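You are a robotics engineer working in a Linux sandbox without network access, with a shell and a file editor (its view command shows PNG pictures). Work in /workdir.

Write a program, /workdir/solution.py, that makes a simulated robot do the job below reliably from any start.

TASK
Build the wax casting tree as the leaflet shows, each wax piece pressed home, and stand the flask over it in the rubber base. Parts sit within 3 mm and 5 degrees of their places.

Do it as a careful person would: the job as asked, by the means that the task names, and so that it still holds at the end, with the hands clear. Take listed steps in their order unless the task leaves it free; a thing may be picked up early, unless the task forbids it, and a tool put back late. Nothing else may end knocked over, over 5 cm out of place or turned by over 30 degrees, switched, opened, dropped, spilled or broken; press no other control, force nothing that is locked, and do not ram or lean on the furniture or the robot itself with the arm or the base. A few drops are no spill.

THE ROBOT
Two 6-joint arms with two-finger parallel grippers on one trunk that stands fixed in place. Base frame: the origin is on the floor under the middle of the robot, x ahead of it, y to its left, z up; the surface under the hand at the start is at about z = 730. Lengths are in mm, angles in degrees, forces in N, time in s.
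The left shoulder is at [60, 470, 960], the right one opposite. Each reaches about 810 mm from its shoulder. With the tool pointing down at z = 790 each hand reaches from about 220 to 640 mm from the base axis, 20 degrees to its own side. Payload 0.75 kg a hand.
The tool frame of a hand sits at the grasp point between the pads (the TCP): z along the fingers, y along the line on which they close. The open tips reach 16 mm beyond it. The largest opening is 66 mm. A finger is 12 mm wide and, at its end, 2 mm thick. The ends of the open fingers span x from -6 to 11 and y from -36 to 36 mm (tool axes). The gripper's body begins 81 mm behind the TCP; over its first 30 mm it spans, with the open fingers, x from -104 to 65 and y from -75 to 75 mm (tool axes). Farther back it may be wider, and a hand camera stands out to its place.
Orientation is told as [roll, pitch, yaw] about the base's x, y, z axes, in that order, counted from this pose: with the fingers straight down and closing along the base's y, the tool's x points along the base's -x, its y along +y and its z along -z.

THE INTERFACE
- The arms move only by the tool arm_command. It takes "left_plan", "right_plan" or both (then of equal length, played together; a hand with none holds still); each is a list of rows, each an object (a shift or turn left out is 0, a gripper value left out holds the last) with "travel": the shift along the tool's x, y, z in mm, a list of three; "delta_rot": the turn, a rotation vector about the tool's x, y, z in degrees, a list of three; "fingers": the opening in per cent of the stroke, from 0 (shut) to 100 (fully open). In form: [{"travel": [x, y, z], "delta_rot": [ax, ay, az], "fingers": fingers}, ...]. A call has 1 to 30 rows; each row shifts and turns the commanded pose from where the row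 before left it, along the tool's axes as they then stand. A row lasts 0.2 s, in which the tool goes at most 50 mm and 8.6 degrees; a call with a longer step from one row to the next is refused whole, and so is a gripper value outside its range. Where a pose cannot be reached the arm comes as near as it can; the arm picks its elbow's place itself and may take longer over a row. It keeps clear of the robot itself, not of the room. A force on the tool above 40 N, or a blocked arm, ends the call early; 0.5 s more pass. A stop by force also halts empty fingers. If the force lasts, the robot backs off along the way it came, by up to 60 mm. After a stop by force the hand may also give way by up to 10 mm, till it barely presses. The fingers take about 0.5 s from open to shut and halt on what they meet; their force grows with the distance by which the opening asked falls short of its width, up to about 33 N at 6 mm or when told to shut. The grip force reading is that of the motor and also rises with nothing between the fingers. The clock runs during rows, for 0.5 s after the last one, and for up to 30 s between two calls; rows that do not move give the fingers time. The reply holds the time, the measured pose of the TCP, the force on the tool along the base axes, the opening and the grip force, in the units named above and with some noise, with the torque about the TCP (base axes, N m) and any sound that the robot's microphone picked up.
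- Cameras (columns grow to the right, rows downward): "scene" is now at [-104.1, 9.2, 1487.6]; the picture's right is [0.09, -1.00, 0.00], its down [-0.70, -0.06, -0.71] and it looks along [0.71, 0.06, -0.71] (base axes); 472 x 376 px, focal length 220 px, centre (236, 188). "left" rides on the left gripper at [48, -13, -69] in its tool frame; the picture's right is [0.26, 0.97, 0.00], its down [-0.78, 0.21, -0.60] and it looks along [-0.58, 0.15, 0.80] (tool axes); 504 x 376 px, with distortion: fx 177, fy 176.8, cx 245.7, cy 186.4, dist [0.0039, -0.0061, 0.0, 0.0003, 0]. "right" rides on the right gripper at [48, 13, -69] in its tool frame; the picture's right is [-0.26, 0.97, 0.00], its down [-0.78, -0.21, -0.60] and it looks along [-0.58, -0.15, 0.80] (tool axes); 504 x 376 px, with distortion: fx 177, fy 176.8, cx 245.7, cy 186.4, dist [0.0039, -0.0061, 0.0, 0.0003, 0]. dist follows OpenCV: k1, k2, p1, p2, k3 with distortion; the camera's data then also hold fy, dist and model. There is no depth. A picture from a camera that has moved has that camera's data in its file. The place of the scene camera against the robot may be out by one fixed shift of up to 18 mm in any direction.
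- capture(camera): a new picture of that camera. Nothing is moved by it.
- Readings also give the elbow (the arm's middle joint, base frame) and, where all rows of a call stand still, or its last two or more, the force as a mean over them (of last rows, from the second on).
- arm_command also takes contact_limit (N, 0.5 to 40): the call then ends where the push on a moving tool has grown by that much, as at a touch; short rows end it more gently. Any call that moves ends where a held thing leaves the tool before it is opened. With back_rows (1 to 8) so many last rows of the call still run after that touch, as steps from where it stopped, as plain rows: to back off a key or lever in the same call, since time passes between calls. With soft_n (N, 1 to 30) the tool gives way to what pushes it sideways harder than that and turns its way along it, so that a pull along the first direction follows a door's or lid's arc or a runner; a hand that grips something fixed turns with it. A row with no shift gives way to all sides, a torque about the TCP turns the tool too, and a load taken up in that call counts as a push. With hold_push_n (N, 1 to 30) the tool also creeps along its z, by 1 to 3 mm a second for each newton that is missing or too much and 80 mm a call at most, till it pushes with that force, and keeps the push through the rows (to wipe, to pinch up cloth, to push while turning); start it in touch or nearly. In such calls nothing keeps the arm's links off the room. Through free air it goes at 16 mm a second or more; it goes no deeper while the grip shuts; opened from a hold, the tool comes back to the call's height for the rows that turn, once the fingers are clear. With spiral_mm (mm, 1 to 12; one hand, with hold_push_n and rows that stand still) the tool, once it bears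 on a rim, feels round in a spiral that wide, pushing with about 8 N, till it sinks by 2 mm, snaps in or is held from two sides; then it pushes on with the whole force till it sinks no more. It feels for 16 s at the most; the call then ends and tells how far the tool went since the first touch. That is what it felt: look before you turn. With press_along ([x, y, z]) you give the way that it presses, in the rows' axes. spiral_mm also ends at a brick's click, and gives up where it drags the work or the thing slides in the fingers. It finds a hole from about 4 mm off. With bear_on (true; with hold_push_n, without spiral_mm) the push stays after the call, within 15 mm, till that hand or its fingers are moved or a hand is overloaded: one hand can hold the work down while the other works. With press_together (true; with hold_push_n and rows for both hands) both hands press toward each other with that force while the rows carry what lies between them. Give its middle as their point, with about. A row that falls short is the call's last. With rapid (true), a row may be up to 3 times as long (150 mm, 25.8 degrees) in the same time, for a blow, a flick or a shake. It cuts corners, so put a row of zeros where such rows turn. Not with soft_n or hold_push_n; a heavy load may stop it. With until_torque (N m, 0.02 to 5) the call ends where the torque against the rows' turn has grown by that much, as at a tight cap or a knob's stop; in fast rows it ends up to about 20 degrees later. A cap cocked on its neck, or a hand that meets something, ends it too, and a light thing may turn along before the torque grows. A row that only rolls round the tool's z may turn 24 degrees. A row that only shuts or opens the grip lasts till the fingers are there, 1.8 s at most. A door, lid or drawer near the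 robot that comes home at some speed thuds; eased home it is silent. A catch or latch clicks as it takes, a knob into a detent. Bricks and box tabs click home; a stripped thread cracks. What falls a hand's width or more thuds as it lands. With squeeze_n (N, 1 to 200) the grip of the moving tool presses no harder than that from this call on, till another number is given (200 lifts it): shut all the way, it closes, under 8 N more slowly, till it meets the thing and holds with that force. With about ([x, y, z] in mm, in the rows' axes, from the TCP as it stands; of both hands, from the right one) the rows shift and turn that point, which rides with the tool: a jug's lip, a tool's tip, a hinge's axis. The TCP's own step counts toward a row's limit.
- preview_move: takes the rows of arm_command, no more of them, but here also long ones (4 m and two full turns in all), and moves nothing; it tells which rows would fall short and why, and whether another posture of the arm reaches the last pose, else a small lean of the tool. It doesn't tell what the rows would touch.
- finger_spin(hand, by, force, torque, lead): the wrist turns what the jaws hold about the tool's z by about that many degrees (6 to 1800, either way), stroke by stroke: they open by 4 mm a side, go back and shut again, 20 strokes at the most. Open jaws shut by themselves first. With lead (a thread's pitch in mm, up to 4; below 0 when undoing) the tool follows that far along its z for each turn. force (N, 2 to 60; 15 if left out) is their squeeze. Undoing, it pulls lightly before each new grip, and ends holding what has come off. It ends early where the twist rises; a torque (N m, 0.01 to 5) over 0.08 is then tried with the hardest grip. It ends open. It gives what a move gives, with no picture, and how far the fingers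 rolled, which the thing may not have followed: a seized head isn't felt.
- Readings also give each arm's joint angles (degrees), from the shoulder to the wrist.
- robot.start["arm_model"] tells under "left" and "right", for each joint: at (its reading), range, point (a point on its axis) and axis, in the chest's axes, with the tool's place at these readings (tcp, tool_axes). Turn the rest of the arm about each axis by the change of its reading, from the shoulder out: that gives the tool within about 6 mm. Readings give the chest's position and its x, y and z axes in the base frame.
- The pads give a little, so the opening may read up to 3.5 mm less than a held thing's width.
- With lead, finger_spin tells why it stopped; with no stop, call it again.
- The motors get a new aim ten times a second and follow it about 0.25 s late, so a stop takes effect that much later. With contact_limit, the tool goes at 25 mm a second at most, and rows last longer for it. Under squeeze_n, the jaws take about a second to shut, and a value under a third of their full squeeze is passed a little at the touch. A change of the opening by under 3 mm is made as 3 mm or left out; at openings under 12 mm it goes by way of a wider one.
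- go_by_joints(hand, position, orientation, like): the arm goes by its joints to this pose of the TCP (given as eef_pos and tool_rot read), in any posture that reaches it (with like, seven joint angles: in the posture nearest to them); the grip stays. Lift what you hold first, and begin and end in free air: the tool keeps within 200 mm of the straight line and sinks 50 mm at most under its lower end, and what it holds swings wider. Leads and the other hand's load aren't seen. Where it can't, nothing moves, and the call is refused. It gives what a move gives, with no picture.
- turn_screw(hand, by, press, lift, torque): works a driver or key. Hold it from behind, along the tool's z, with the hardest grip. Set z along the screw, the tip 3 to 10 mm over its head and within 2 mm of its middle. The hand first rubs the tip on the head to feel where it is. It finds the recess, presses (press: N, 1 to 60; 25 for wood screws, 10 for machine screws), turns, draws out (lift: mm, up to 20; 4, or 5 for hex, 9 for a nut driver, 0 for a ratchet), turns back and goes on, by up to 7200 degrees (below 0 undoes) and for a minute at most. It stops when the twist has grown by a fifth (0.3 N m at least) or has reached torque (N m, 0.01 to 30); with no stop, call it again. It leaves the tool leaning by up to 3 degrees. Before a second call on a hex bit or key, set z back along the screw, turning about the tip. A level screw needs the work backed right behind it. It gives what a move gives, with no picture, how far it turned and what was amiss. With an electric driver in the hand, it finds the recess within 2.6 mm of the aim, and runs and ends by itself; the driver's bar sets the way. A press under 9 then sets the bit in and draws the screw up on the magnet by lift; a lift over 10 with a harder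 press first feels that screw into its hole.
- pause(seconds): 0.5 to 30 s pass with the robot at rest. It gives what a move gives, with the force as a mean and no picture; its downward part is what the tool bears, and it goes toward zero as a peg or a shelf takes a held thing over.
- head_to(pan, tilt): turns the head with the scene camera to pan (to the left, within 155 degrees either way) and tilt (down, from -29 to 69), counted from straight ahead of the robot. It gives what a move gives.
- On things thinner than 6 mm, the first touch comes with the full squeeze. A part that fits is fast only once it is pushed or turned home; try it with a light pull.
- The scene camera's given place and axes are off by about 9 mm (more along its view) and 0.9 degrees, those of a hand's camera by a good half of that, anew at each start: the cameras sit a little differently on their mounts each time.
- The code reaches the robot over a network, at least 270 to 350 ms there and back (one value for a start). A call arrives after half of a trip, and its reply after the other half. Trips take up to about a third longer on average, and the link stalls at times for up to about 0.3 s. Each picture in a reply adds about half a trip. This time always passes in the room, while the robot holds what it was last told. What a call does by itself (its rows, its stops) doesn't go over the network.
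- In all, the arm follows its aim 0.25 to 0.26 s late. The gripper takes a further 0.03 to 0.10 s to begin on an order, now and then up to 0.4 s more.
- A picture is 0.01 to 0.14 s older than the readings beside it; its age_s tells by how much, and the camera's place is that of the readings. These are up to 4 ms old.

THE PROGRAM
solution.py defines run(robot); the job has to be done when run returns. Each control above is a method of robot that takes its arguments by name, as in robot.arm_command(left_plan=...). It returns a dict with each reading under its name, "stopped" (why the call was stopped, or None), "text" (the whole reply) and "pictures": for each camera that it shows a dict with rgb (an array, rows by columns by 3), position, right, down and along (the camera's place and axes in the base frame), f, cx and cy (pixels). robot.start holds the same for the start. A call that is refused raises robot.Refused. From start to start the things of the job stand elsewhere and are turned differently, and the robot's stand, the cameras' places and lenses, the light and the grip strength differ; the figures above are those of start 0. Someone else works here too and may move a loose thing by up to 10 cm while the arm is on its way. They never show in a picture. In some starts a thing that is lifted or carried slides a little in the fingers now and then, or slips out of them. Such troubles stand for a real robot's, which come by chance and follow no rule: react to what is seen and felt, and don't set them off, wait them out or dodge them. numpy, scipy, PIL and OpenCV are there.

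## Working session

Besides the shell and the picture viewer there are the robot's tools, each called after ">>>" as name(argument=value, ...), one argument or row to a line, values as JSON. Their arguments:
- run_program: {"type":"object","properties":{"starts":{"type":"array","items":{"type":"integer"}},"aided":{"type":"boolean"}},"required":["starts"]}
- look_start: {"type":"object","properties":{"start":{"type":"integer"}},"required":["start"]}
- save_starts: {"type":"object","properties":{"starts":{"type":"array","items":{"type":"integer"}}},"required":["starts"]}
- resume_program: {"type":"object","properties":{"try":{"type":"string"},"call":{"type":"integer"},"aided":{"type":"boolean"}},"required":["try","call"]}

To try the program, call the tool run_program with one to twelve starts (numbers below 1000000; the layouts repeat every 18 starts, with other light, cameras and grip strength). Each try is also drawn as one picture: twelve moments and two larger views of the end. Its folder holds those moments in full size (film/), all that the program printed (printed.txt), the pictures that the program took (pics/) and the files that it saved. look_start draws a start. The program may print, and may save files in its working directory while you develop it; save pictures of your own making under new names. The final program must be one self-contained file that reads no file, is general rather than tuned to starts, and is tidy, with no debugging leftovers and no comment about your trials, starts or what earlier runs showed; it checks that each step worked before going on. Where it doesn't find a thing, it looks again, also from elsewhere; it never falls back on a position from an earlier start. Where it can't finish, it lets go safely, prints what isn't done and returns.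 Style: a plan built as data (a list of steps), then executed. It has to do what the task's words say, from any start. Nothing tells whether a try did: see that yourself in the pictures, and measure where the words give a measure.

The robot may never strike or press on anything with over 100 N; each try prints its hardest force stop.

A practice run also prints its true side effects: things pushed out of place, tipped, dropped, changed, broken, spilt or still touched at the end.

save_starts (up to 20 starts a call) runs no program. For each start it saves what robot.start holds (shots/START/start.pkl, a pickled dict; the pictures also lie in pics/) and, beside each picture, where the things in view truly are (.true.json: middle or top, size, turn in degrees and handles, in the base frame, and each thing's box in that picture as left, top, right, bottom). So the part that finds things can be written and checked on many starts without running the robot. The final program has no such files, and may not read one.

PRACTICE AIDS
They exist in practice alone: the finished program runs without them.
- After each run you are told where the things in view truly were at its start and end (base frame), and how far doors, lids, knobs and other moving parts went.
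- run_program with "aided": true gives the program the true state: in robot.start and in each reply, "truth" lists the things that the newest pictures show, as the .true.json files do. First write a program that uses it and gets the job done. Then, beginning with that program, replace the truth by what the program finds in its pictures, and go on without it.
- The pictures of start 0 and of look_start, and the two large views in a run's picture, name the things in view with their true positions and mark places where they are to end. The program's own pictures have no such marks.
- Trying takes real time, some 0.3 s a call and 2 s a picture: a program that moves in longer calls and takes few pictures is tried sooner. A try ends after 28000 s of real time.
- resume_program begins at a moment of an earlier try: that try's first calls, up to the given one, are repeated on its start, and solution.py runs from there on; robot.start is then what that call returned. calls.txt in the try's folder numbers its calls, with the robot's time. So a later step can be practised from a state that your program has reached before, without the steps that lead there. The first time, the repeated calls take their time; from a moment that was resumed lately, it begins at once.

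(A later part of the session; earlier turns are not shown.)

```bash
cd /workdir && for d in runs/04[123]_start*; do echo "$d $(grep -h ' dip ' $d/trace.txt | cut -c18-260)"; done; echo; for d in runs/04[123]_start*; do echo "$d $(awk '/step 9/{f=1} f&&/study/{printf "%s/%s ",$4,$6}' $d/trace.txt | cut -c1-250)"; done
```

```text
runs/041_start108  (-0.2 0.7|170.6|-4) (-1.4 -2.5|145.1|-10) 3.5° (1.0 2.0|121.9|-9) 1.4° (-0.3 -0.8|92.0|-3) 0.3° (-0.1 -2.4|68.6|-3) 0.5° (0.8 1.9|54.1|2) 0.4° (-2.8 1.7|32.3|-5) 4.7° (-3.4 4.5|19.1|1) 5.1° (-2.2 2.8|10.3|1) 4.7° (2.1 -1.8|10.0|-2) 5.4° (0.2 
runs/041_start109  (-2.0 0.2|167.3|-4) (0.9 -0.8|142.9|0) 0.1° (0.4 -1.0|118.9|-1) 0.3° (0.7 -2.9|97.2|2) 0.4° (0.4 1.2|70.2|2) 0.1° (-1.8 -1.2|48.7|1) 0.3° (-0.7 -2.3|34.4|-5) 5.1° (-1.6 -4.6|21.5|1) 5.3° (-1.8 -1.8|9.5|2) 5.0° (1.9 2.7|7.6|-4) 5.8° (0.4 3.1|3
runs/041_start111  (-0.4 -0.2|165.7|-3) (-0.1 -1.7|145.4|2) 0.6° (1.3 -0.5|121.7|2) 0.6° (1.7 -0.3|94.7|2) 0.4° (0.7 -0.2|69.7|2) 0.5° (1.5 -0.6|49.5|2) 0.6° (-2.4 2.5|33.1|-5) 4.7° (-1.0 3.4|23.5|2) 4.5° (-0.9 2.5|9.8|2) 4.3° (4.3 -2.2|7.9|-3) 5.0° (2.0 -2.7|2
runs/041_start112  (-0.2 1.8|164.4|-3) (-0.3 -0.6|143.4|-0) 3.4° (-0.0 0.2|119.1|-11) 1.1° (0.2 -1.4|96.0|2) 0.1° (-0.3 0.6|69.3|2) 0.3° (0.8 -0.6|48.8|2) 0.2° (0.6 3.1|30.5|-4) 5.0° (2.3 4.4|24.5|2) 5.2° (1.9 2.9|12.1|2) 4.9° (-3.0 -2.8|7.0|-6) 5.2° (-2.0 -3.6
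runs/041_start114  (-1.9 1.0|166.3|-6) (-1.5 -1.2|141.3|-4) 5.0° (-1.2 -2.0|119.1|-3) 3.8° (2.3 -1.9|98.4|-3) 3.0° (-2.3 -1.1|66.6|-1) 0.7° (-2.4 -2.3|47.4|-1) 0.6° (-0.1 3.1|35.4|-5) 4.6° (-2.7 2.6|24.0|-4) 4.8° (0.1 5.3|20.2|-3) 4.3° (4.8 0.9|14.8|0) 5.0° (4.
runs/041_start115  (1.0 -0.5|165.7|-3) (-1.0 -0.7|144.3|-8) 3.5° (-0.8 1.4|119.8|1) 2.6° (1.4 0.0|96.6|-7) 1.2° (-1.6 -1.0|67.5|-2) 0.0° (0.1 1.6|49.8|2) 0.3° (-0.6 2.7|34.8|-1) 5.0° (-1.4 6.0|21.7|1) 5.1° (-2.1 2.3|9.6|1) 5.0° (-0.3 -1.0|9.5|0) 5.6° (-0.9 -3.2
runs/041_start117  (1.7 -1.3|162.2|-0) (-0.1 -2.2|142.9|-9) 1.6° (-0.6 -0.8|119.0|2) 0.5° (0.4 -0.2|94.6|0) 0.5° (0.2 0.4|73.7|-0) 0.2° (-1.4 0.3|44.4|1) 0.3° (0.3 -3.8|31.8|-3) 5.3° (2.4 -4.2|28.1|-2) 5.0° (1.8 -6.1|9.6|8) 5.2° (-0.1 0.9|7.1|-3) 5.7° (-0.7 1.3
runs/041_start118 (-2.6 1.4|164.3|-4) (-3.5 -1.7|142.4|-12) 1.6° (0.0 1.4|119.7|-8) 0.8° (-0.4 0.4|91.2|-0) 0.9° (0.3 -0.6|72.2|-2) 0.9° (0.1 -0.7|51.6|2) 0.8° (-3.5 -2.7|33.3|-6) 5.7° (-2.7 -4.1|20.6|1) 5.7° (-1.4 -4.1|11.9|2) 5.6° (2.7 1.9|8.6|-5) 6.2° (1.8 1
runs/041_start119  (0.0 -0.5|167.8|-2) (3.2 0.4|149.3|-2) 0.8° (-1.7 -0.5|117.8|1) 0.2° (-0.6 -1.9|94.6|2) 0.2° (-0.3 0.7|69.3|1) 0.2° (-0.1 0.4|48.5|1) 0.2° (-0.1 3.2|33.9|1) 5.4° (-0.1 3.8|23.1|1) 5.1° (0.0 4.7|9.8|3) 5.2° (1.6 -2.8|9.1|-4) 5.4° (0.2 -2.8|2.1
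runs/041_start121  (-0.2 -0.1|165.5|-4) (0.4 -1.5|141.6|3) 3.1° (0.4 1.6|121.3|-11) 1.4° (1.0 0.6|96.2|-2) 0.2° (-1.0 0.2|68.8|1) 0.0° (1.2 -1.6|50.1|2) 0.2° (-3.5 -2.5|33.4|-7) 5.1° (-1.7 -3.4|23.9|1) 5.1° (-0.5 -7.8|10.0|11) 5.3° (2.2 1.4|7.2|-6) 5.5° (2.3 1.
runs/041_start123  (0.5 -1.0|164.8|-2) (-1.0 1.6|145.2|-7) 3.5° (2.6 1.5|121.1|-5) 1.8° (-2.4 -1.0|91.9|-2) 0.2° (-0.0 -0.1|71.0|2) 0.3° (-0.1 0.7|48.0|1) 0.1° (0.9 3.0|32.3|-4) 5.0° (4.3 3.2|27.2|1) 5.4° (5.0 2.9|10.7|4) 5.5° (-3.9 -1.3|8.3|-5) 5.7° (-3.8 -1.6
runs/041_start125  (-2.3 -2.2|165.5|-1) (-1.2 -0.9|143.7|-2) 3.5° (-0.4 -1.4|119.7|-9) 1.5° (-2.0 -0.3|91.9|-0) 0.6° (0.3 -0.7|72.0|2) 0.4° (-1.2 0.2|49.0|2) 0.4° (-1.1 -4.4|32.1|-6) 5.7° (-2.7 -3.6|23.6|-1) 5.5° (-1.8 -4.1|9.4|2) 5.4° (1.6 1.1|6.8|-4) 6.2° (1.
runs/042_start126  (0.0 4.8|168.2|-2) (2.4 -0.1|151.6|-0) 6.1° (1.3 -3.4|123.0|-3) 3.4° (-0.5 0.4|92.9|-6) 1.3° (-0.5 -1.7|65.3|-4) 0.4° (1.8 -1.8|49.9|2) 0.4° (-2.3 0.9|34.9|-4) 4.5° (-4.4 4.9|20.9|1) 4.8° (1.3 1.9|13.1|0) 4.4° (6.0 -1.3|14.6|-0) 5.0° (1.1 -3.
runs/042_start127  (-0.9 0.5|163.0|-3) (0.0 -1.5|141.8|1) 0.4° (-0.2 -1.7|120.6|2) 0.3° (0.7 0.1|96.3|1) 0.2° (0.5 -2.3|70.5|1) 0.4° (-0.8 -0.1|48.8|1) 0.4° (-0.6 2.1|34.6|-5) 4.7° (-1.6 4.6|22.6|1) 4.6° (-0.5 4.5|10.1|4) 4.7° (2.8 -3.5|8.8|-3) 5.2° (1.7 -4.2|4
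runs/042_start128 (-0.4 -0.6|167.2|1) (-0.9 -0.4|145.3|-11) 0.3° (3.4 -1.2|120.2|1) 0.5° (3.3 1.7|94.4|-0) 0.4° (1.4 0.7|73.1|-1) 0.4° (0.6 -0.7|50.4|2) 0.5° (-3.7 -2.2|33.5|-6) 5.3° (-2.8 0.2|22.1|1) 4.8° (-2.8 0.3|11.3|1) 4.6° (4.4 1.1|9.5|-4) 5.3° (1.9 1.2|2
runs/042_start130  (-1.2 -0.5|164.8|-0) (0.2 -0.8|145.6|3) 0.2° (0.3 -0.0|121.8|1) 0.1° (-0.7 1.3|92.7|0) 0.4° (0.3 -1.5|70.6|2) 0.1° (0.7 -0.5|48.5|2) 0.1° (-0.4 -2.6|32.6|-0) 4.8° (-0.1 -2.8|24.2|2) 4.8° (0.0 -5.7|10.0|5) 5.0° (0.2 2.0|8.6|2) 5.3° (0.2 2.8|4.
runs/042_start131  (1.4 -1.1|167.4|-5) (-0.1 -1.3|143.2|1) 6.6° (-0.1 -2.2|119.1|-1) 5.2° (2.0 -0.7|97.9|-8) 0.7° (1.6 1.0|70.4|1) 0.4° (1.2 -0.6|52.1|-3) 0.5° (-2.9 -4.0|32.3|-4) 5.7° (-1.5 -5.7|27.5|-4) 5.7° (-1.6 -3.0|8.4|3) 5.6° (2.2 1.6|5.6|-1) 6.0° (2.1 1
runs/042_start132  (1.4 -3.0|166.8|-1) (0.6 -3.5|146.0|1) 5.3° (-0.0 -0.5|119.6|1) 4.0° (-1.8 -1.5|94.0|-3) 2.8° (0.1 1.7|70.6|-5) 0.9° (0.4 -1.5|47.9|0) 0.6° (-2.4 -3.2|36.1|-5) 5.5° (-3.5 -4.2|20.3|-0) 5.6° (-2.1 -5.3|10.8|2) 6.0° (1.6 1.4|8.5|-2) 6.0° (0.3 1
runs/042_start133  (-0.4 3.0|166.7|-7) (-0.3 0.8|145.5|-10) 3.2° (0.9 -0.5|119.6|2) 2.9° (0.3 -0.9|94.4|-8) 0.9° (0.8 0.1|70.7|2) 0.2° (-0.0 -1.4|49.2|1) 0.3° (-0.6 4.9|33.6|-5) 5.0° (-2.2 2.9|20.3|0) 4.8° (0.4 6.6|10.2|4) 4.8° (3.5 -2.1|10.8|-1) 5.0° (1.3 -2.7
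runs/042_start134  (0.6 2.8|168.6|-5) (-1.6 2.7|141.0|1) 3.1° (0.7 0.5|123.0|-11) 0.1° (0.1 -1.0|93.4|-0) 0.5° (-0.4 0.3|70.9|-1) 0.3° (-0.3 -1.6|49.3|0) 0.4° (0.5 3.9|35.3|-5) 4.8° (-2.2 2.8|21.6|1) 4.6° (-0.4 5.4|11.3|1) 4.5° (2.3 -1.3|10.6|-4) 4.9° (0.6 -2.1
runs/042_start137  (0.4 0.2|164.6|-1) (3.4 1.2|147.7|-4) 2.5° (-0.3 0.6|118.8|2) 0.7° (-1.4 0.1|94.0|1) 0.4° (-0.3 -0.4|70.6|1) 0.3° (-0.4 0.5|48.5|1) 0.4° (0.1 -2.5|32.8|-6) 4.4° (1.8 -6.8|24.2|1) 4.7° (0.8 -3.3|8.2|3) 4.6° (-0.2 3.7|6.1|-5) 5.1° (0.8 5.2|6.6|
runs/042_start138  (-3.0 -1.9|168.3|-6) (-0.0 -1.1|144.2|3) 3.4° (-3.3 -1.0|119.8|-10) 1.2° (-3.3 0.5|91.8|-9) 0.7° (2.1 -0.7|72.3|2) 0.3° (1.9 -1.1|48.0|2) 0.1° (-2.0 1.4|33.8|-7) 4.9° (-2.0 2.2|21.9|1) 5.0° (-2.4 2.0|11.0|2) 4.8° (3.4 -1.5|9.4|-5) 5.4° (2.6 -
runs/042_start140  (-0.7 -1.2|164.3|-6) (0.6 -2.4|144.6|4) 2.0° (-1.3 -0.6|119.4|3) 0.6° (-0.4 -0.4|96.5|1) 0.4° (-0.8 -0.9|69.3|0) 0.4° (-0.0 -1.4|48.7|2) 0.4° (-1.4 3.5|29.5|-4) 4.5° (-0.9 3.8|24.3|1) 4.5° (0.8 4.9|11.1|2) 4.5° (0.1 -2.9|7.3|-4) 4.7° (-0.4 -4
runs/042_start142 
runs/043_start142  (0.5 -2.6|165.1|-4) (0.2 -2.3|138.7|-1) 0.6° (-1.7 -11.1|122.1|-0) 1.2° (1.1 -0.7|97.5|1) 0.7° (3.0 19.0|88.6|7) 1.8° (13.3 24.1|84.4|35) 4.7°
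runs/043_start144  (0.5 -0.4|169.0|-4) (1.2 -1.8|147.3|0) 5.5° (0.2 1.7|121.8|-9) 2.9° (0.1 -0.1|95.2|-2) 1.3° (-0.3 0.0|69.4|-3) 0.0° (0.2 0.8|48.4|2) 0.3° (-2.7 2.9|35.7|-6) 4.8° (-3.3 5.1|22.3|-4) 4.8° (-3.2 6.2|9.4|4) 4.9° (1.6 -0.9|7.9|-4) 5.4° (0.7 -0.6|1
runs/043_start145  (-3.8 -3.8|166.9|-4) (2.3 -1.4|146.1|-9) 3.8° (-0.4 -0.4|119.7|-9) 1.4° (3.0 0.0|94.6|-6) 0.2° (-0.7 0.7|68.9|-3) 0.1° (0.6 -2.2|49.0|1) 0.4° (-1.8 -1.3|34.1|-7) 5.2° (-5.0 -0.5|20.4|-3) 5.5° (0.6 -2.6|12.0|-2) 4.9° (7.4 0.9|10.3|-2) 5.4° (4.
runs/043_start147  (-2.5 3.0|166.2|-5) (-0.2 0.9|145.9|1) 0.4° (0.4 1.8|120.6|-2) 0.1° (1.2 -0.6|94.5|2) 0.2° (-0.1 -0.1|69.3|2) 0.1° (0.6 0.1|48.5|2) 0.2° (-2.0 -2.0|32.5|-5) 5.1° (-2.1 -2.0|22.1|2) 4.9° (-3.6 -2.9|9.1|3) 5.1° (2.7 0.6|5.9|-3) 5.6° (1.9 1.3|1.
runs/043_start149  (-1.5 -0.3|162.7|-0) (-1.7 -2.0|139.9|-9) 3.2° (-0.0 -2.4|120.9|2) 2.7° (0.3 0.4|94.6|-7) 0.9° (-0.5 -2.3|70.1|1) 0.8° (-2.2 -0.2|45.0|-1) 1.0° (-2.3 -2.6|35.0|-6) 6.0° (-1.7 -3.6|22.7|1) 5.7° (-0.4 -5.6|14.7|-3) 5.7° (4.7 -0.8|13.2|-1) 6.2° 
runs/043_start150  (-0.0 -0.4|165.4|-0) (0.4 -2.0|145.4|2) 5.5° (-1.5 1.0|118.2|-8) 2.5° (0.6 -1.3|95.6|2) 2.0° (0.2 -1.2|71.0|-4) 0.9° (-0.7 -0.5|49.2|1) 0.6° (-3.5 -3.8|33.4|-5) 5.7° (-2.2 -2.9|23.0|1) 5.6° (-2.6 -4.7|11.7|2) 5.9° (1.7 0.9|9.0|-3) 6.2° (0.3 1
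runs/043_start151  (-2.2 -0.9|163.9|-3) (-0.3 -0.7|143.8|-10) 3.3° (-0.4 -2.3|120.9|-5) 1.5° (-1.4 4.2|93.2|1) 0.1° (0.1 -0.3|69.0|2) 0.4° (-0.2 -1.4|48.6|1) 0.4° (-0.6 -2.7|34.1|-5) 5.5° (-2.3 -4.1|20.0|-1) 5.5° (-2.7 -4.8|10.8|1) 5.5° (-0.3 1.5|9.0|-4) 6.3° (
runs/043_start153  (-0.8 -1.6|166.6|-2) (-1.5 -0.2|142.2|-6) 0.8° (0.9 0.2|119.6|2) 0.4° (0.2 -0.1|93.7|-0) 0.5° (0.9 -2.0|72.3|-0) 0.4° (0.4 2.6|47.5|2) 0.4° (-3.5 -2.8|33.1|-7) 5.4° (-3.9 -0.2|23.7|2) 5.3° (-5.0 -1.2|10.0|4) 5.5° (5.3 1.1|7.8|-4) 5.7° (2.7 1.
runs/043_start157  (-2.4 0.3|168.7|-6) (-0.1 -2.8|145.3|1) 3.5° (0.2 -1.5|122.1|-8) 1.7° (-1.9 0.9|92.4|-7) 0.3° (1.8 -1.7|73.5|2) 0.1° (0.1 -0.4|48.1|-0) 0.1° (-2.4 0.4|33.5|-7) 4.7° (-2.4 1.3|22.7|1) 4.8° (-1.2 0.8|11.3|2) 4.4° (3.5 -2.9|8.1|-5) 5.0° (1.9 -3.
runs/043_start159  (-0.8 -2.0|165.8|-7) (-0.0 1.5|144.4|-1) 0.3° (1.1 1.1|117.4|-1) 0.3° (1.9 -0.0|94.7|-1) 0.0° (0.7 0.6|69.9|2) 0.3° (0.2 0.8|48.2|1) 0.3° (-1.8 -0.2|35.4|-6) 4.9° (-3.8 -0.8|22.2|0) 5.1° (-3.5 1.6|11.2|1) 5.1° (5.5 1.7|9.2|-3) 5.5° (3.7 1.1|3
runs/043_start160  (0.6 0.9|164.1|-5) (0.6 -3.9|144.8|-10) 0.6° (0.9 0.6|114.6|1) 0.5° (0.3 -0.5|93.7|-1) 0.6° (0.9 -0.5|73.1|1) 0.5° (0.7 -2.3|50.5|1) 0.7° (-2.3 2.1|33.5|-6) 4.9° (-3.0 0.8|22.1|0) 4.8° (-4.0 1.5|9.7|1) 4.8° (5.9 -0.1|8.5|-4) 5.2° (3.0 -0.2|1.
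runs/043_start161  (-1.7 2.8|166.9|-4) (-1.0 -2.0|146.6|2) 3.5° (1.9 0.7|121.3|-8) 1.6° (-2.7 -1.7|92.6|-1) 0.6° (0.3 -0.4|71.6|2) 0.6° (0.6 -1.3|48.5|2) 0.6° (-1.8 3.6|34.9|-6) 4.7° (-2.7 4.0|21.1|1) 4.7° (-0.4 4.9|10.8|6) 4.5° (3.8 -0.6|9.6|-3) 5.0° (2.1 -0.8

runs/041_start108 1/0.57/285 01/0.52/321 11/0.52/296 11/0.54/295 11/0.61/279 11/0.62/268 11/0.60/270 11/0.63/266 11/0.63/269 11/0.68/284 
runs/041_start109 1/0.56/108 11/0.56/152 11/0.52/153 11/0.52/162 11/0.62/141 11/0.67/159 11/0.65/162 11/0.70/149 11/0.55/144 11/0.68/140 
runs/041_start111 1/0.57/138 1/0.48/211 11/0.60/225 11/0.66/223 11/0.62/210 11/0.63/217 11/0.61/258 11/0.59/261 11/0.58/277 11/0.60/266 11/0.61/245 
runs/041_start112 1/0.65/257 11/0.59/207 11/0.61/220 11/0.64/209 11/0.59/218 11/0.60/230 11/0.61/250 11/0.62/249 11/0.64/251 11/0.65/227 
runs/041_start114 000/0.29/213 01/0.61/249 11/0.61/259 11/0.55/233 11/0.63/220 11/0.62/227 11/0.63/223 11/0.60/212 11/0.60/204 11/0.55/191 11/0.68/194 
runs/041_start115 1/0.54/268 01/0.58/311 11/0.60/290 11/0.56/281 11/0.63/274 11/0.67/249 11/0.67/237 11/0.69/215 11/0.68/234 11/0.70/245 
runs/041_start117 1/0.69/102 11/0.61/171 11/0.58/180 11/0.54/178 11/0.59/174 11/0.62/168 11/0.63/178 11/0.62/168 11/0.58/172 11/0.57/164 
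runs/041_start118 1/0.49/123 01/0.52/164 11/0.53/157 11/0.48/156 11/0.50/148 11/0.50/162 11/0.57/163 11/0.50/151 11/0.55/149 11/0.63/167 
runs/041_start119 1/0.58/181 11/0.52/231 11/0.53/218 11/0.54/226 11/0.56/230 11/0.57/231 11/0.59/245 11/0.61/248 11/0.60/252 11/0.64/241 
runs/041_start121 1/0.57/143 01/0.64/175 11/0.61/168 11/0.60/163 11/0.61/163 11/0.65/177 11/0.70/175 11/0.68/159 11/0.64/177 11/0.66/163 
runs/041_start123 1/0.64/150 11/0.48/252 11/0.43/238 11/0.54/235 11/0.57/234 11/0.64/246 11/0.68/246 11/0.70/238 11/0.68/247 11/0.72/242 
runs/041_start125 11/0.42/225 01/0.67/134 11/0.62/140 11/0.56/154 11/0.48/152 11/0.57/156 11/0.61/147 11/0.59/144 11/0.61/149 11/0.60/154 
runs/042_start126 1/0.46/202 01/0.45/277 11/0.57/291 11/0.60/267 11/0.58/259 11/0.66/248 11/0.63/247 11/0.65/245 11/0.66/244 11/0.62/227 
runs/042_start127 1/0.50/158 11/0.50/185 11/0.51/213 11/0.53/211 11/0.52/229 11/0.52/251 11/0.54/251 11/0.59/258 11/0.59/260 11/0.54/212 
runs/042_start128 1/0.40/26 000000/0.07/86 11/0.48/45 1111/0.59/54 11/0.71/78 11/0.71/77 11/0.69/87 11/0.65/88 11/0.68/86 11/0.69/100 
runs/042_start130 1/0.74/107 11/0.62/143 11/0.62/138 11/0.61/131 11/0.55/145 11/0.59/151 11/0.60/163 11/0.62/149 11/0.69/150 11/0.69/148 
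runs/042_start131 1/0.60/80 010111/0.35/146 010100/0.25/147 11/0.47/114 11/0.48/116 11/0.56/109 11/0.53/115 11/0.57/105 11/0.52/104 11/0.57/119 
runs/042_start132 1/0.60/172 11/0.57/168 11/0.52/170 11/0.48/163 11/0.49/193 11/0.56/190 11/0.58/152 11/0.55/166 11/0.51/168 11/0.49/161 
runs/042_start133 1/0.61/321 11/0.49/395 11/0.50/376 11/0.52/359 11/0.56/340 11/0.58/327 11/0.62/351 11/0.61/335 11/0.60/348 11/0.63/334 11/0.65/344 
runs/042_start134 1/0.50/173 11/0.45/233 11/0.46/235 11/0.45/225 11/0.53/254 11/0.55/253 11/0.56/262 11/0.52/279 11/0.58/280 11/0.59/249 
runs/042_start137 1/0.67/146 11/0.65/137 11/0.69/154 11/0.60/145 11/0.67/156 11/0.66/160 11/0.68/167 11/0.64/161 11/0.61/158 11/0.55/175 
runs/042_start138 1/0.52/146 1111/0.47/232 11/0.50/243 11/0.45/250 11/0.48/279 11/0.49/277 11/0.57/275 11/0.55/285 11/0.51/280 11/0.51/259 
runs/042_start140 111/0.35/202 11/0.45/208 11/0.41/208 11/0.42/223 11/0.43/224 11/0.46/215 11/0.51/237 11/0.59/238 11/0.57/243 11/0.56/214 
runs/042_start142 
runs/043_start142 111/0.38/217 01/0.46/223 010110/0.12/171 000010/0.19/186 0101111/0.35/220 101/0.44/211 000100101/0.35/230 
runs/043_start144 111/0.35/250 01/0.53/275 11/0.52/271 11/0.57/262 11/0.63/247 11/0.62/257 11/0.62/243 11/0.62/242 11/0.61/240 11/0.63/250 
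runs/043_start145 111/0.52/117 11/0.56/110 11/0.64/114 11/0.59/115 11/0.58/136 11/0.55/170 11/0.48/194 11/0.52/183 11/0.53/188 11/0.54/173 11/0.56/167 
runs/043_start147 1/0.57/124 11/0.51/170 010101/0.51/172 11/0.46/167 11/0.55/173 11/0.52/174 11/0.50/180 11/0.50/173 11/0.50/161 11/0.48/160 
runs/043_start149 1/0.47/175 11/0.58/225 11/0.55/216 11/0.56/217 11/0.59/189 11/0.56/188 11/0.60/194 11/0.60/179 11/0.59/198 11/0.66/196 11/0.66/202 
runs/043_start150 1/0.57/152 11/0.45/149 1111/0.44/152 11/0.46/140 11/0.52/138 11/0.52/127 11/0.55/111 11/0.56/111 11/0.52/109 11/0.59/104 
runs/043_start151 1/0.45/181 01/0.69/194 11/0.74/168 11/0.62/160 11/0.62/150 11/0.62/146 11/0.59/142 11/0.58/139 11/0.59/146 11/0.70/154 
runs/043_start153 1/0.58/141 1111/0.53/161 11/0.52/157 11/0.52/171 11/0.56/154 11/0.56/177 11/0.66/177 11/0.57/158 11/0.55/168 11/0.60/154 
runs/043_start157 1/0.56/135 11/0.58/246 11/0.59/229 11/0.55/233 11/0.53/249 1111/0.52/241 11/0.59/247 11/0.68/247 11/0.64/253 11/0.59/240 
runs/043_start159 1/0.64/144 11/0.56/154 11/0.43/133 1111/0.62/142 11/0.56/158 11/0.63/177 11/0.63/192 11/0.63/195 11/0.60/191 11/0.61/178 
runs/043_start160 1/0.50/162 11/0.55/200 11/0.56/196 11/0.56/206 11/0.58/205 11/0.67/208 11/0.68/233 11/0.68/219 11/0.67/228 11/0.63/202 
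runs/043_start161 1/0.43/234 01/0.55/188 11/0.53/187 11/0.55/180 11/0.56/186 11/0.64/179 11/0.56/199 11/0.63/206 11/0.58/224 11/0.57/217 
```

```bash
cd /workdir && for r in 042_start131 042_start128 041_start114 043_start144; do echo == $r; awk '/step 9/{f=1} f' runs/$r/trace.txt | cut -c1-200 | grep -v confirm; done; cat dev.py; grep -n "class Move" -A32 src/i_grasp*
```

```text
== 042_start131
[468 1041s] === step 9 stand the flask in the base cpu 137
[468 1041s] STASH
[468 1041s] PICK right flask at [  10.8 -298.7    0. ] tilt 40 askew 0 to [0. 0. 8.]    cpu 137
[478 1073s]  shut: off [ 0.7  0.3  0.5 -0.2 -0.3  0. ] gap 3.0 F [-10.  -2.   0.]
[480 1076s]   study 1 sup 0.60/80 f1.00 at [-214.9  202.    20.5   -3.4   -2.4   63.8] sd [0.76 0.76 0.45] slip [-0.4 -0.5  2.6  1.5 -3.   3.4]
[480 1076s]  held: gap 3.0 slip [-0.4 -0.5  2.6  1.5 -3.   3.4] F [-3. -1. -6.]
[484 1097s]   observer True [-74. 173. 150.] own [-67. -74. 317.]
[486 1097s]   study 010111 sup 0.35/146 f1.00 at [ -0.9  -1.8 167.4  -8.4  -0.9  -2.8] sd [0.91 1.12 0.67] slip [-2.7 -0.8  2.8  1.6 -3.5  0.8]
[489 1105s]   study 010100 sup 0.25/147 f1.00 at [ -0.4   0.6 143.2  -6.4  -0.7   0.4] sd [ 9.33 34.52  5.06] slip [-2.7 -0.8  2.8  1.7 -3.3  1.2]
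[492 1113s]   study 11 sup 0.47/114 f1.00 at [ -3.6   4.2 114.5  -1.9   0.5   1.4] sd [0.52 0.34 0.2 ] slip [ 1.  -0.1 -0.1  0.3 -0.4  2.6]
[495 1118s]   study 11 sup 0.48/116 f1.00 at [-0.7 -2.  98.3 -0.1  0.8 -0.7] sd [0.38 0.22 0.18] slip [ 0.6 -0.4 -0.1 -0.1 -0.   2.3]
[498 1124s]   study 11 sup 0.56/109 f1.00 at [ 1.6 -2.3 70.7  0.2  0.3 -0.5] sd [0.3  0.2  0.18] slip [ 0.4 -0.4 -0.  -0.1 -0.   2. ]
[501 1130s]   study 11 sup 0.53/115 f1.00 at [-0.4 -1.6 52.4 -0.1  0.6 -0.1] sd [0.27 0.18 0.19] slip [ 0.6 -0.4  0.  -0.2 -0.1  2.3]
[504 1136s]   study 11 sup 0.57/105 f1.00 at [-3.9  1.7 32.8  2.6  5.1  0.1] sd [0.25 0.19 0.22] slip [ 0.6 -0.4  0.1 -0.1 -0.2  2.4]
[507 1142s]   study 11 sup 0.52/104 f1.00 at [-5.5  0.2 28.1  2.1  5.2 -0.5] sd [0.24 0.2  0.21] slip [ 0.5 -0.4  0.1 -0.1 -0.2  2.2]
[510 1155s]   dip (1.4 -1.1|167.4|-5) (-0.1 -1.3|143.2|1) 6.6° (-0.1 -2.2|119.1|-1) 5.2° (2.0 -0.7|97.9|-8) 0.7° (1.6 1.0|70.4|1) 0.4° (1.2 -0.6|52.1|-3) 0.5° (-2.9 -4.0|32.3|-4) 5.7° (-1.5 -5.7|27.5|
[511 1158s]   enter None 4~: (-1.2 -3.2|-0.0|-5) []
[514 1160s]   study 11 sup 0.57/119 f1.00 at [-0.5  0.3  1.1  0.2 -0.6 -0.9] sd [0.29 0.28 0.18] slip [ 0.4 -0.4 -0.   0.8  0.1  1.6]
[518 1169s]  released flask at [ -0.5  -1.1   0.3   0.2   0.  133.8] sup 0.71/114 base [ 0.7  0.7  0.   0.1  0.  -0. ]
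[518 1169s] STASH
[518 1169s] === step 10 take the hands clear cpu 160
[518 1169s] STASH
== 042_start128
[382 874s] === step 9 stand the flask in the base cpu 111
[382 874s] STASH
[382 874s] PICK right flask at [  -4.4 -198.8   -0.1] tilt 20 askew 0 to [0. 0. 8.]    cpu 111
[391 906s]  shut: off [-0.6 -0.1  0.5 -0.4 -0.3 -0. ] gap 2.2 F [5. 2. 4.]
[393 909s]   study 1 sup 0.40/26 f1.00 at [-193.5  -43.9   16.4    0.1   -3.5  141. ] sd [1.11 2.71 0.84] slip [-0.8 -0.2  0.6  0.6 -2.2  2.6]
[393 909s]  held: gap 2.2 slip [-0.8 -0.2  0.6  0.6 -2.2  2.6] F [-3. -2. -6.]
[396 926s]   observer True [ 41. 182. 104.] own [-64. -18. 349.]
[398 926s]   study 000000 sup 0.07/86 f1.00 at [ -0.5  -0.  167.2  -1.7  -1.9   0.2] sd [ 2.06 37.81  5.4 ] slip [-0.8 -0.2  0.6  0.6 -2.2  2.6]
[401 936s]   study 11 sup 0.48/45 f1.00 at [ -7.1   3.  139.7   2.1   2.8  -0.4] sd [0.44 0.5  0.22] slip [ 1.1 -0.4 -2.6 -2.2  0.1  1.8]
[404 941s]   study 1111 sup 0.59/54 f1.00 at [ -0.3  -3.2 121.7  -0.9   1.9   0.1] sd [0.3  0.21 0.15] slip [ 0.4 -0.3 -0.4 -3.7 -0.4  1.6]
[407 948s]   study 11 sup 0.71/78 f1.00 at [ 3.6 -0.3 94.4 -0.2  0.5  0.2] sd [0.24 0.2  0.14] slip [ 0.5 -0.3 -0.5 -3.7 -0.3  1.9]
[410 954s]   study 11 sup 0.71/77 f1.00 at [ 1.6 -0.6 73.1 -0.3  0.4 -0.1] sd [0.2  0.17 0.13] slip [ 0.3 -0.3 -0.5 -3.8 -0.3  1.5]
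[413 959s]   study 11 sup 0.69/87 f1.00 at [ 0.3 -1.2 50.1 -0.5  0.1 -0.3] sd [0.18 0.14 0.13] slip [ 0.2 -0.4 -0.5 -3.7 -0.2  1.3]
[416 965s]   study 11 sup 0.65/88 f1.00 at [-4.  -0.7 33.  -0.3  5.2  0.2] sd [0.17 0.15 0.13] slip [ 0.2 -0.4 -0.6 -3.5 -0.1  1.3]
[419 970s]   study 11 sup 0.68/86 f1.00 at [-3.   0.5 21.5 -0.4  4.9 -0.2] sd [0.17 0.16 0.13] slip [ 0.1 -0.5 -0.6 -3.5 -0.2  1.2]
[422 983s]   dip (-0.4 -0.6|167.2|1) (-0.9 -0.4|145.3|-11) 0.3° (3.4 -1.2|120.2|1) 0.5° (3.3 1.7|94.4|-0) 0.4° (1.4 0.7|73.1|-1) 0.4° (0.6 -0.7|50.4|2) 0.5° (-3.7 -2.2|33.5|-6) 5.3° (-2.8 0.2|22.1|1) 
[423 986s]   enter None 4~: (-2.3 -0.7|0.5|-7) []
[426 988s]   study 11 sup 0.69/100 f1.00 at [-1.  -0.3  1.1 -0.2 -0.7 -0.3] sd [0.23 0.2  0.14] slip [ 0.1 -0.5 -0.4 -2.9 -0.1  1.2]
[430 998s]  released flask at [-1.6 -0.7  0.6  0.1  0.3 75.9] sup 0.73/83 base [-0.1  0.  -0.1  0.1  0.1 -0.2]
[430 998s] STASH
[430 998s] === step 10 take the hands clear cpu 137
[430 998s] STASH
== 041_start114
[486 1085s] === step 9 stand the flask in the base cpu 115
[486 1085s] STASH
[486 1085s] PICK right flask at [  38.5 -279.6   -0.2] tilt 48 askew 0 to [0. 0. 8.]    cpu 115
[496 1107s]  shut: off [ 0.2 -0.5 -0.8 -0.3 -0.1  0.6] gap 3.8 F [-7. -0. -0.]
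[498 1110s]   study 000 sup 0.29/213 f1.00 at [-170.1  224.9   13.5    0.2   -0.6   37.8] sd [ 5.97 38.68  5.64] slip [ 0.9 -0.  -0.8 -0.2  0.1 -0. ]
[498 1110s]  held: gap 3.8 slip [ 0.9 -0.  -0.8 -0.2  0.1 -0. ] F [ 4.  1. -5.]
[502 1133s]   observer True [-144.  153.   83.] own [-104.  -58.  315.]
[504 1133s]   study 01 sup 0.61/249 f1.00 at [  2.    1.6 166.3  -6.2   0.9  -1.3] sd [0.57 0.65 0.58] slip [-0.7  0.7 -0.7  1.  -0.9 -1.2]
[507 1139s]   study 11 sup 0.61/259 f1.00 at [ -0.3   1.  141.5  -4.7   1.5  -0.3] sd [0.47 0.3  0.26] slip [-0.8  0.8 -0.5  0.9 -1.1 -1.2]
[510 1143s]   study 11 sup 0.55/233 f1.00 at [ -0.6   1.3 118.6  -3.4   1.3  -0.2] sd [0.4  0.22 0.2 ] slip [-0.8  0.8 -0.5  1.  -1.1 -1.1]
[513 1148s]   study 11 sup 0.63/220 f1.00 at [-1.8 -2.3 98.1 -2.6  1.3 -0.3] sd [0.34 0.21 0.17] slip [-0.7  0.7 -0.6  1.  -1.1 -1.1]
[516 1153s]   study 11 sup 0.62/227 f1.00 at [-0.3  1.7 66.3 -0.4  0.7 -0.2] sd [0.3  0.2  0.16] slip [-0.9  0.7 -0.6  1.  -1.1 -1. ]
[519 1158s]   study 11 sup 0.63/223 f1.00 at [-1.1  2.4 47.2  0.4  0.5 -0.5] sd [0.28 0.19 0.15] slip [-0.7  0.7 -0.6  1.  -1.1 -1.1]
[522 1163s]   study 11 sup 0.60/212 f1.00 at [ 3.3 -1.2 35.3  1.6 -4.4  0. ] sd [0.31 0.21 0.17] slip [-0.8  0.6 -0.6  1.  -1.1 -0.9]
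[525 1168s]   study 11 sup 0.60/204 f1.00 at [ 3.3  0.5 24.3  1.5 -4.4 -0.2] sd [0.29 0.21 0.16] slip [-0.9  0.7 -0.5  1.  -1.2 -0.9]
[528 1181s]   dip (-1.9 1.0|166.3|-6) (-1.5 -1.2|141.3|-4) 5.0° (-1.2 -2.0|119.1|-3) 3.8° (2.3 -1.9|98.4|-3) 3.0° (-2.3 -1.1|66.6|-1) 0.7° (-2.4 -2.3|47.4|-1) 0.6° (-0.1 3.1|35.4|-5) 4.6° (-2.7 2.6|24
[531 1192s]   enter None 4~: (-2.7 -2.1|10.3|-5) 4~: (2.2 1.2|10.7|8) 5~: (-4.2 -2.8|9.8|-2) []
[534 1194s]   study 11 sup 0.55/191 f1.00 at [-1.4 -0.5  7.6 -1.2 -0.   2. ] sd [0.41 0.35 0.18] slip [-1.2  0.4 -0.9  1.4 -3.3  0.9]
[535 1201s]   enter None 4~: (-1.6 0.1|0.7|2) []
[538 1202s]   study 11 sup 0.68/194 f1.00 at [-0.9  1.3  0.8  0.6  0.4  0.2] sd [0.4  0.35 0.16] slip [-1.3  0.4 -1.   1.2 -3.8  1.5]
[542 1213s]  released flask at [ -0.1  -0.5   0.1  -0.1  -0.4 151. ] sup 0.70/148 base [ 0.1  0.1 -0.1  0.   0.1 -0.5]
[542 1213s] STASH
[542 1213s] === step 10 take the hands clear cpu 134
[542 1213s] STASH
== 043_start144
[439 939s] === step 9 stand the flask in the base cpu 131
[439 939s] STASH
[439 939s] PICK right flask at [  17.7 -156.9   -0. ] tilt 40 askew 0 to [0. 0. 8.]    cpu 131
[450 969s]  shut: off [-0.9  0.2  0.  -0.4  0.3  0.1] gap 2.7 F [ 6.  5. -0.]
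[452 972s]   study 111 sup 0.35/250 f1.00 at [ 67.5 141.1  13.7  -1.3  -1.2  -1. ] sd [0.43 0.31 0.31] slip [ 0.8  1.1 -1.5  1.3 -0.4 -1. ]
[452 972s]  held: gap 2.7 slip [ 0.8  1.1 -1.5  1.3 -0.4 -1. ] F [-2. -2. -6.]
[454 991s]   observer True [-180.   93.  128.] own [-89. -85. 324.]
[456 991s]   study 01 sup 0.53/275 f1.00 at [ -0.6   0.2 169.   -3.4   6.   -0.8] sd [0.53 0.46 0.54] slip [-0.3  0.7 -0.3  2.  -1.6 -1.3]
[459 996s]   study 11 sup 0.52/271 f1.00 at [ -2.2   1.9 146.7  -1.7   5.   -0.6] sd [0.48 0.41 0.24] slip [-0.4  0.5 -0.3  2.2 -1.5 -1.2]
[462 1002s]   study 11 sup 0.57/262 f1.00 at [ -1.4  -1.4 121.7  -0.8   3.   -0.5] sd [0.28 0.31 0.21] slip [-0.3  0.5 -0.3  2.1 -1.7 -1.2]
[465 1007s]   study 11 sup 0.63/247 f1.00 at [-0.6  0.8 94.9 -0.1  1.4 -0.4] sd [0.22 0.26 0.17] slip [-0.2  0.5 -0.3  2.  -1.8 -1.3]
[468 1012s]   study 11 sup 0.62/257 f1.00 at [-0.7  0.7 69.3  0.2  0.1 -0.5] sd [0.2  0.23 0.17] slip [-0.2  0.5 -0.4  2.  -1.8 -1.3]
[471 1018s]   study 11 sup 0.62/243 f1.00 at [-0.6 -0.5 48.3  0.1  0.4 -0.4] sd [0.19 0.21 0.17] slip [-0.3  0.5 -0.2  2.  -1.9 -1.2]
[474 1024s]   study 11 sup 0.62/242 f1.00 at [ 2.6 -1.  35.4 -2.2 -4.  -0.2] sd [0.2  0.21 0.17] slip [-0.3  0.5 -0.3  2.  -1.9 -1.1]
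[477 1030s]   study 11 sup 0.61/240 f1.00 at [ 3.4 -3.  22.5 -2.6 -3.7 -0.4] sd [0.19 0.2  0.17] slip [-0.3  0.5 -0.2  1.8 -2.1 -1.1]
[480 1043s]   dip (0.5 -0.4|169.0|-4) (1.2 -1.8|147.3|0) 5.5° (0.2 1.7|121.8|-9) 2.9° (0.1 -0.1|95.2|-2) 1.3° (-0.3 0.0|69.4|-3) 0.0° (0.2 0.8|48.4|2) 0.3° (-2.7 2.9|35.7|-6) 4.8° (-3.3 5.1|22.3|-4) 4
[481 1047s]   enter None 4~: (-1.7 0.1|0.5|-6) []
[484 1048s]   study 11 sup 0.63/250 f1.00 at [ 0.2  0.4  0.4 -0.4 -0.2 -0.6] sd [0.22 0.2  0.18] slip [-0.3  0.5 -0.4  2.3 -2.9 -0.8]
[488 1058s]  released flask at [  -0.1    0.6   -0.7    0.     0.3 -149.4] sup 0.46/186 base [-0.1  0.2 -0.2  0.   0.1  1.8]
[488 1058s] STASH
[488 1058s] === step 10 take the hands clear cpu 155
[488 1058s] STASH

# ---- development wrapper (never part of the final program)
import pickle as _pk, traceback as _tb, time as _tm
np.set_printoptions(suppress=True,precision=2,linewidth=160)
DEV={'log':[],'fits':[],'note':''}
class _Tap:
    def __init__(s,r): s._r=r;s.start=r.start;s.Refused=r.Refused;DEV['log'].append(('start',{},r.start))
    def __getattr__(s,n):
        def f(**k):
            o=getattr(s._r,n)(**k);DEV['log'].append((n,k,o));DEV['t']=o.get('time_s',DEV.get('t',0))
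            if o.get('truth'): DEV['truth']=o['truth']
            if n=='arm_command':
                ex=[l for l in o['text'].split('\n') if l and not l.startswith(('left_','right_','time','chest','head','right joints allow','left joints allow','stops so'))]
                if ex or o['stopped']: print('  ! call',len(DEV['log'])-1,o['stopped'],ex)
            return o
        return f
_fit=View.fit
def _fit2(s,wanted,scene,rng,needed=()):
    t=_tm.process_time();ok=_fit(s,wanted,scene,rng,needed);t=_tm.process_time()-t
    pts=[]
    for o in s.outlines(wanted,scene):
        P,m,_=s.linearize(o,inverse(s.camera.world())@o.body.world());e,w=s.edges(P,m,o.contrast,1.5);pts.append((o.body.name,P.astype(np.float32),(w*(np.abs(e)<1)).astype(np.float16)))
    call=max([i for i,l in enumerate(DEV['log']) if any(p['rgb'] is s.rgb for p in l[2].get('pictures',{}).values())],default=-1)
    DEV['fits'].append(dict(call=call,rgb=s.rgb,ok=ok,pts=pts,note=DEV['note'],t=t,sur=getattr(s,'surprise',0),cam=s.camera.world(),sup=[(b.name,round(float(b.support),2),int(b.samples)) for b in wanted if b.samples],poses=[(b.name,b.world()) for b in scene]))
    return ok
View.fit=_fit2
_run=run
def run(robot):
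    try: _run(_Tap(robot))
    except Exception: print(_tb.format_exc()[-1500:])
    rgb=[];ids={}
    class P(_pk.Pickler):
        def persistent_id(s,o):
            if isinstance(o,np.ndarray) and o.dtype==np.uint8 and o.ndim==3:
                if id(o) not in ids: ids[id(o)]=len(rgb);rgb.append(o)
                return ids[id(o)]
    with open('dev.pkl','wb') as f: P(f).dump({k:DEV[k] for k in ('log','fits')})
    for i in range(0,len(rgb),60): np.savez('rgb_%d.npz'%(i//60),*rgb[i:i+60])
84:class Move:
85-    """An arm takes a thing by a grip to a seat, where it stands in one of the seat's attitudes."""
86-
87-    def __init__(self, arm, body, grip, seat, attitude):
88-        self.arm, self.body, self.grip, self.seat, self.attitude = arm, body, grip, seat, attitude
89-        self.bias = np.zeros(3)
90-
91-    def goal(self, rise):
92-        """The tool's pose with the held thing so far above its seat.
93-
94-        High up, the thing may lean towards the arm to spare that a full stretch.
95-        """
96-        foot, hold = self.seat.world() @ shift(z=rise), self.attitude @ inverse(self.body.T)
97-        axis = unit(np.cross(foot[:3, 3] - self.arm.kinematics.shoulder, EZ)) @ foot[:3, :3]
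98-        angles = np.linspace(0, np.clip((rise - PEG - HOVER) / 9, 0, 14), 8)
99-        poses = np.array([foot @ spin(angle, axis) @ hold for angle in angles])
100-        return poses[np.argmin(strain(self.arm.angles_for(poses)) + angles / 10)]
101-
102-    def miss(self):
103-        """How far the foot of the thing is beside and above its seat."""
104-        x, y, z = carry(inverse(self.seat.world()), self.body.position)
105-        return np.hypot(x, y), z
106-
107-
108-def strain(q):
109-    """How awkward postures are: stretched out, with a straight wrist or near a joint's stop."""
110-    over = [(q[..., 1] - 52) / 4, (30 - q[..., 4]) / 6, (np.abs(q[..., 3]) - 110) / 15, (np.abs(q[..., 5]) - 130) / 15,
111-            (q[..., 4] - 105) / 6, (52 - q[..., 2]) / 7]
112-    return np.nan_to_num((np.maximum(over, 0) ** 2).sum(0), nan=np.inf)
113-
114-
115-def reach_cost(arm, poses, rises):
116-    """The strain of tool poses and of the places straight above them."""
```

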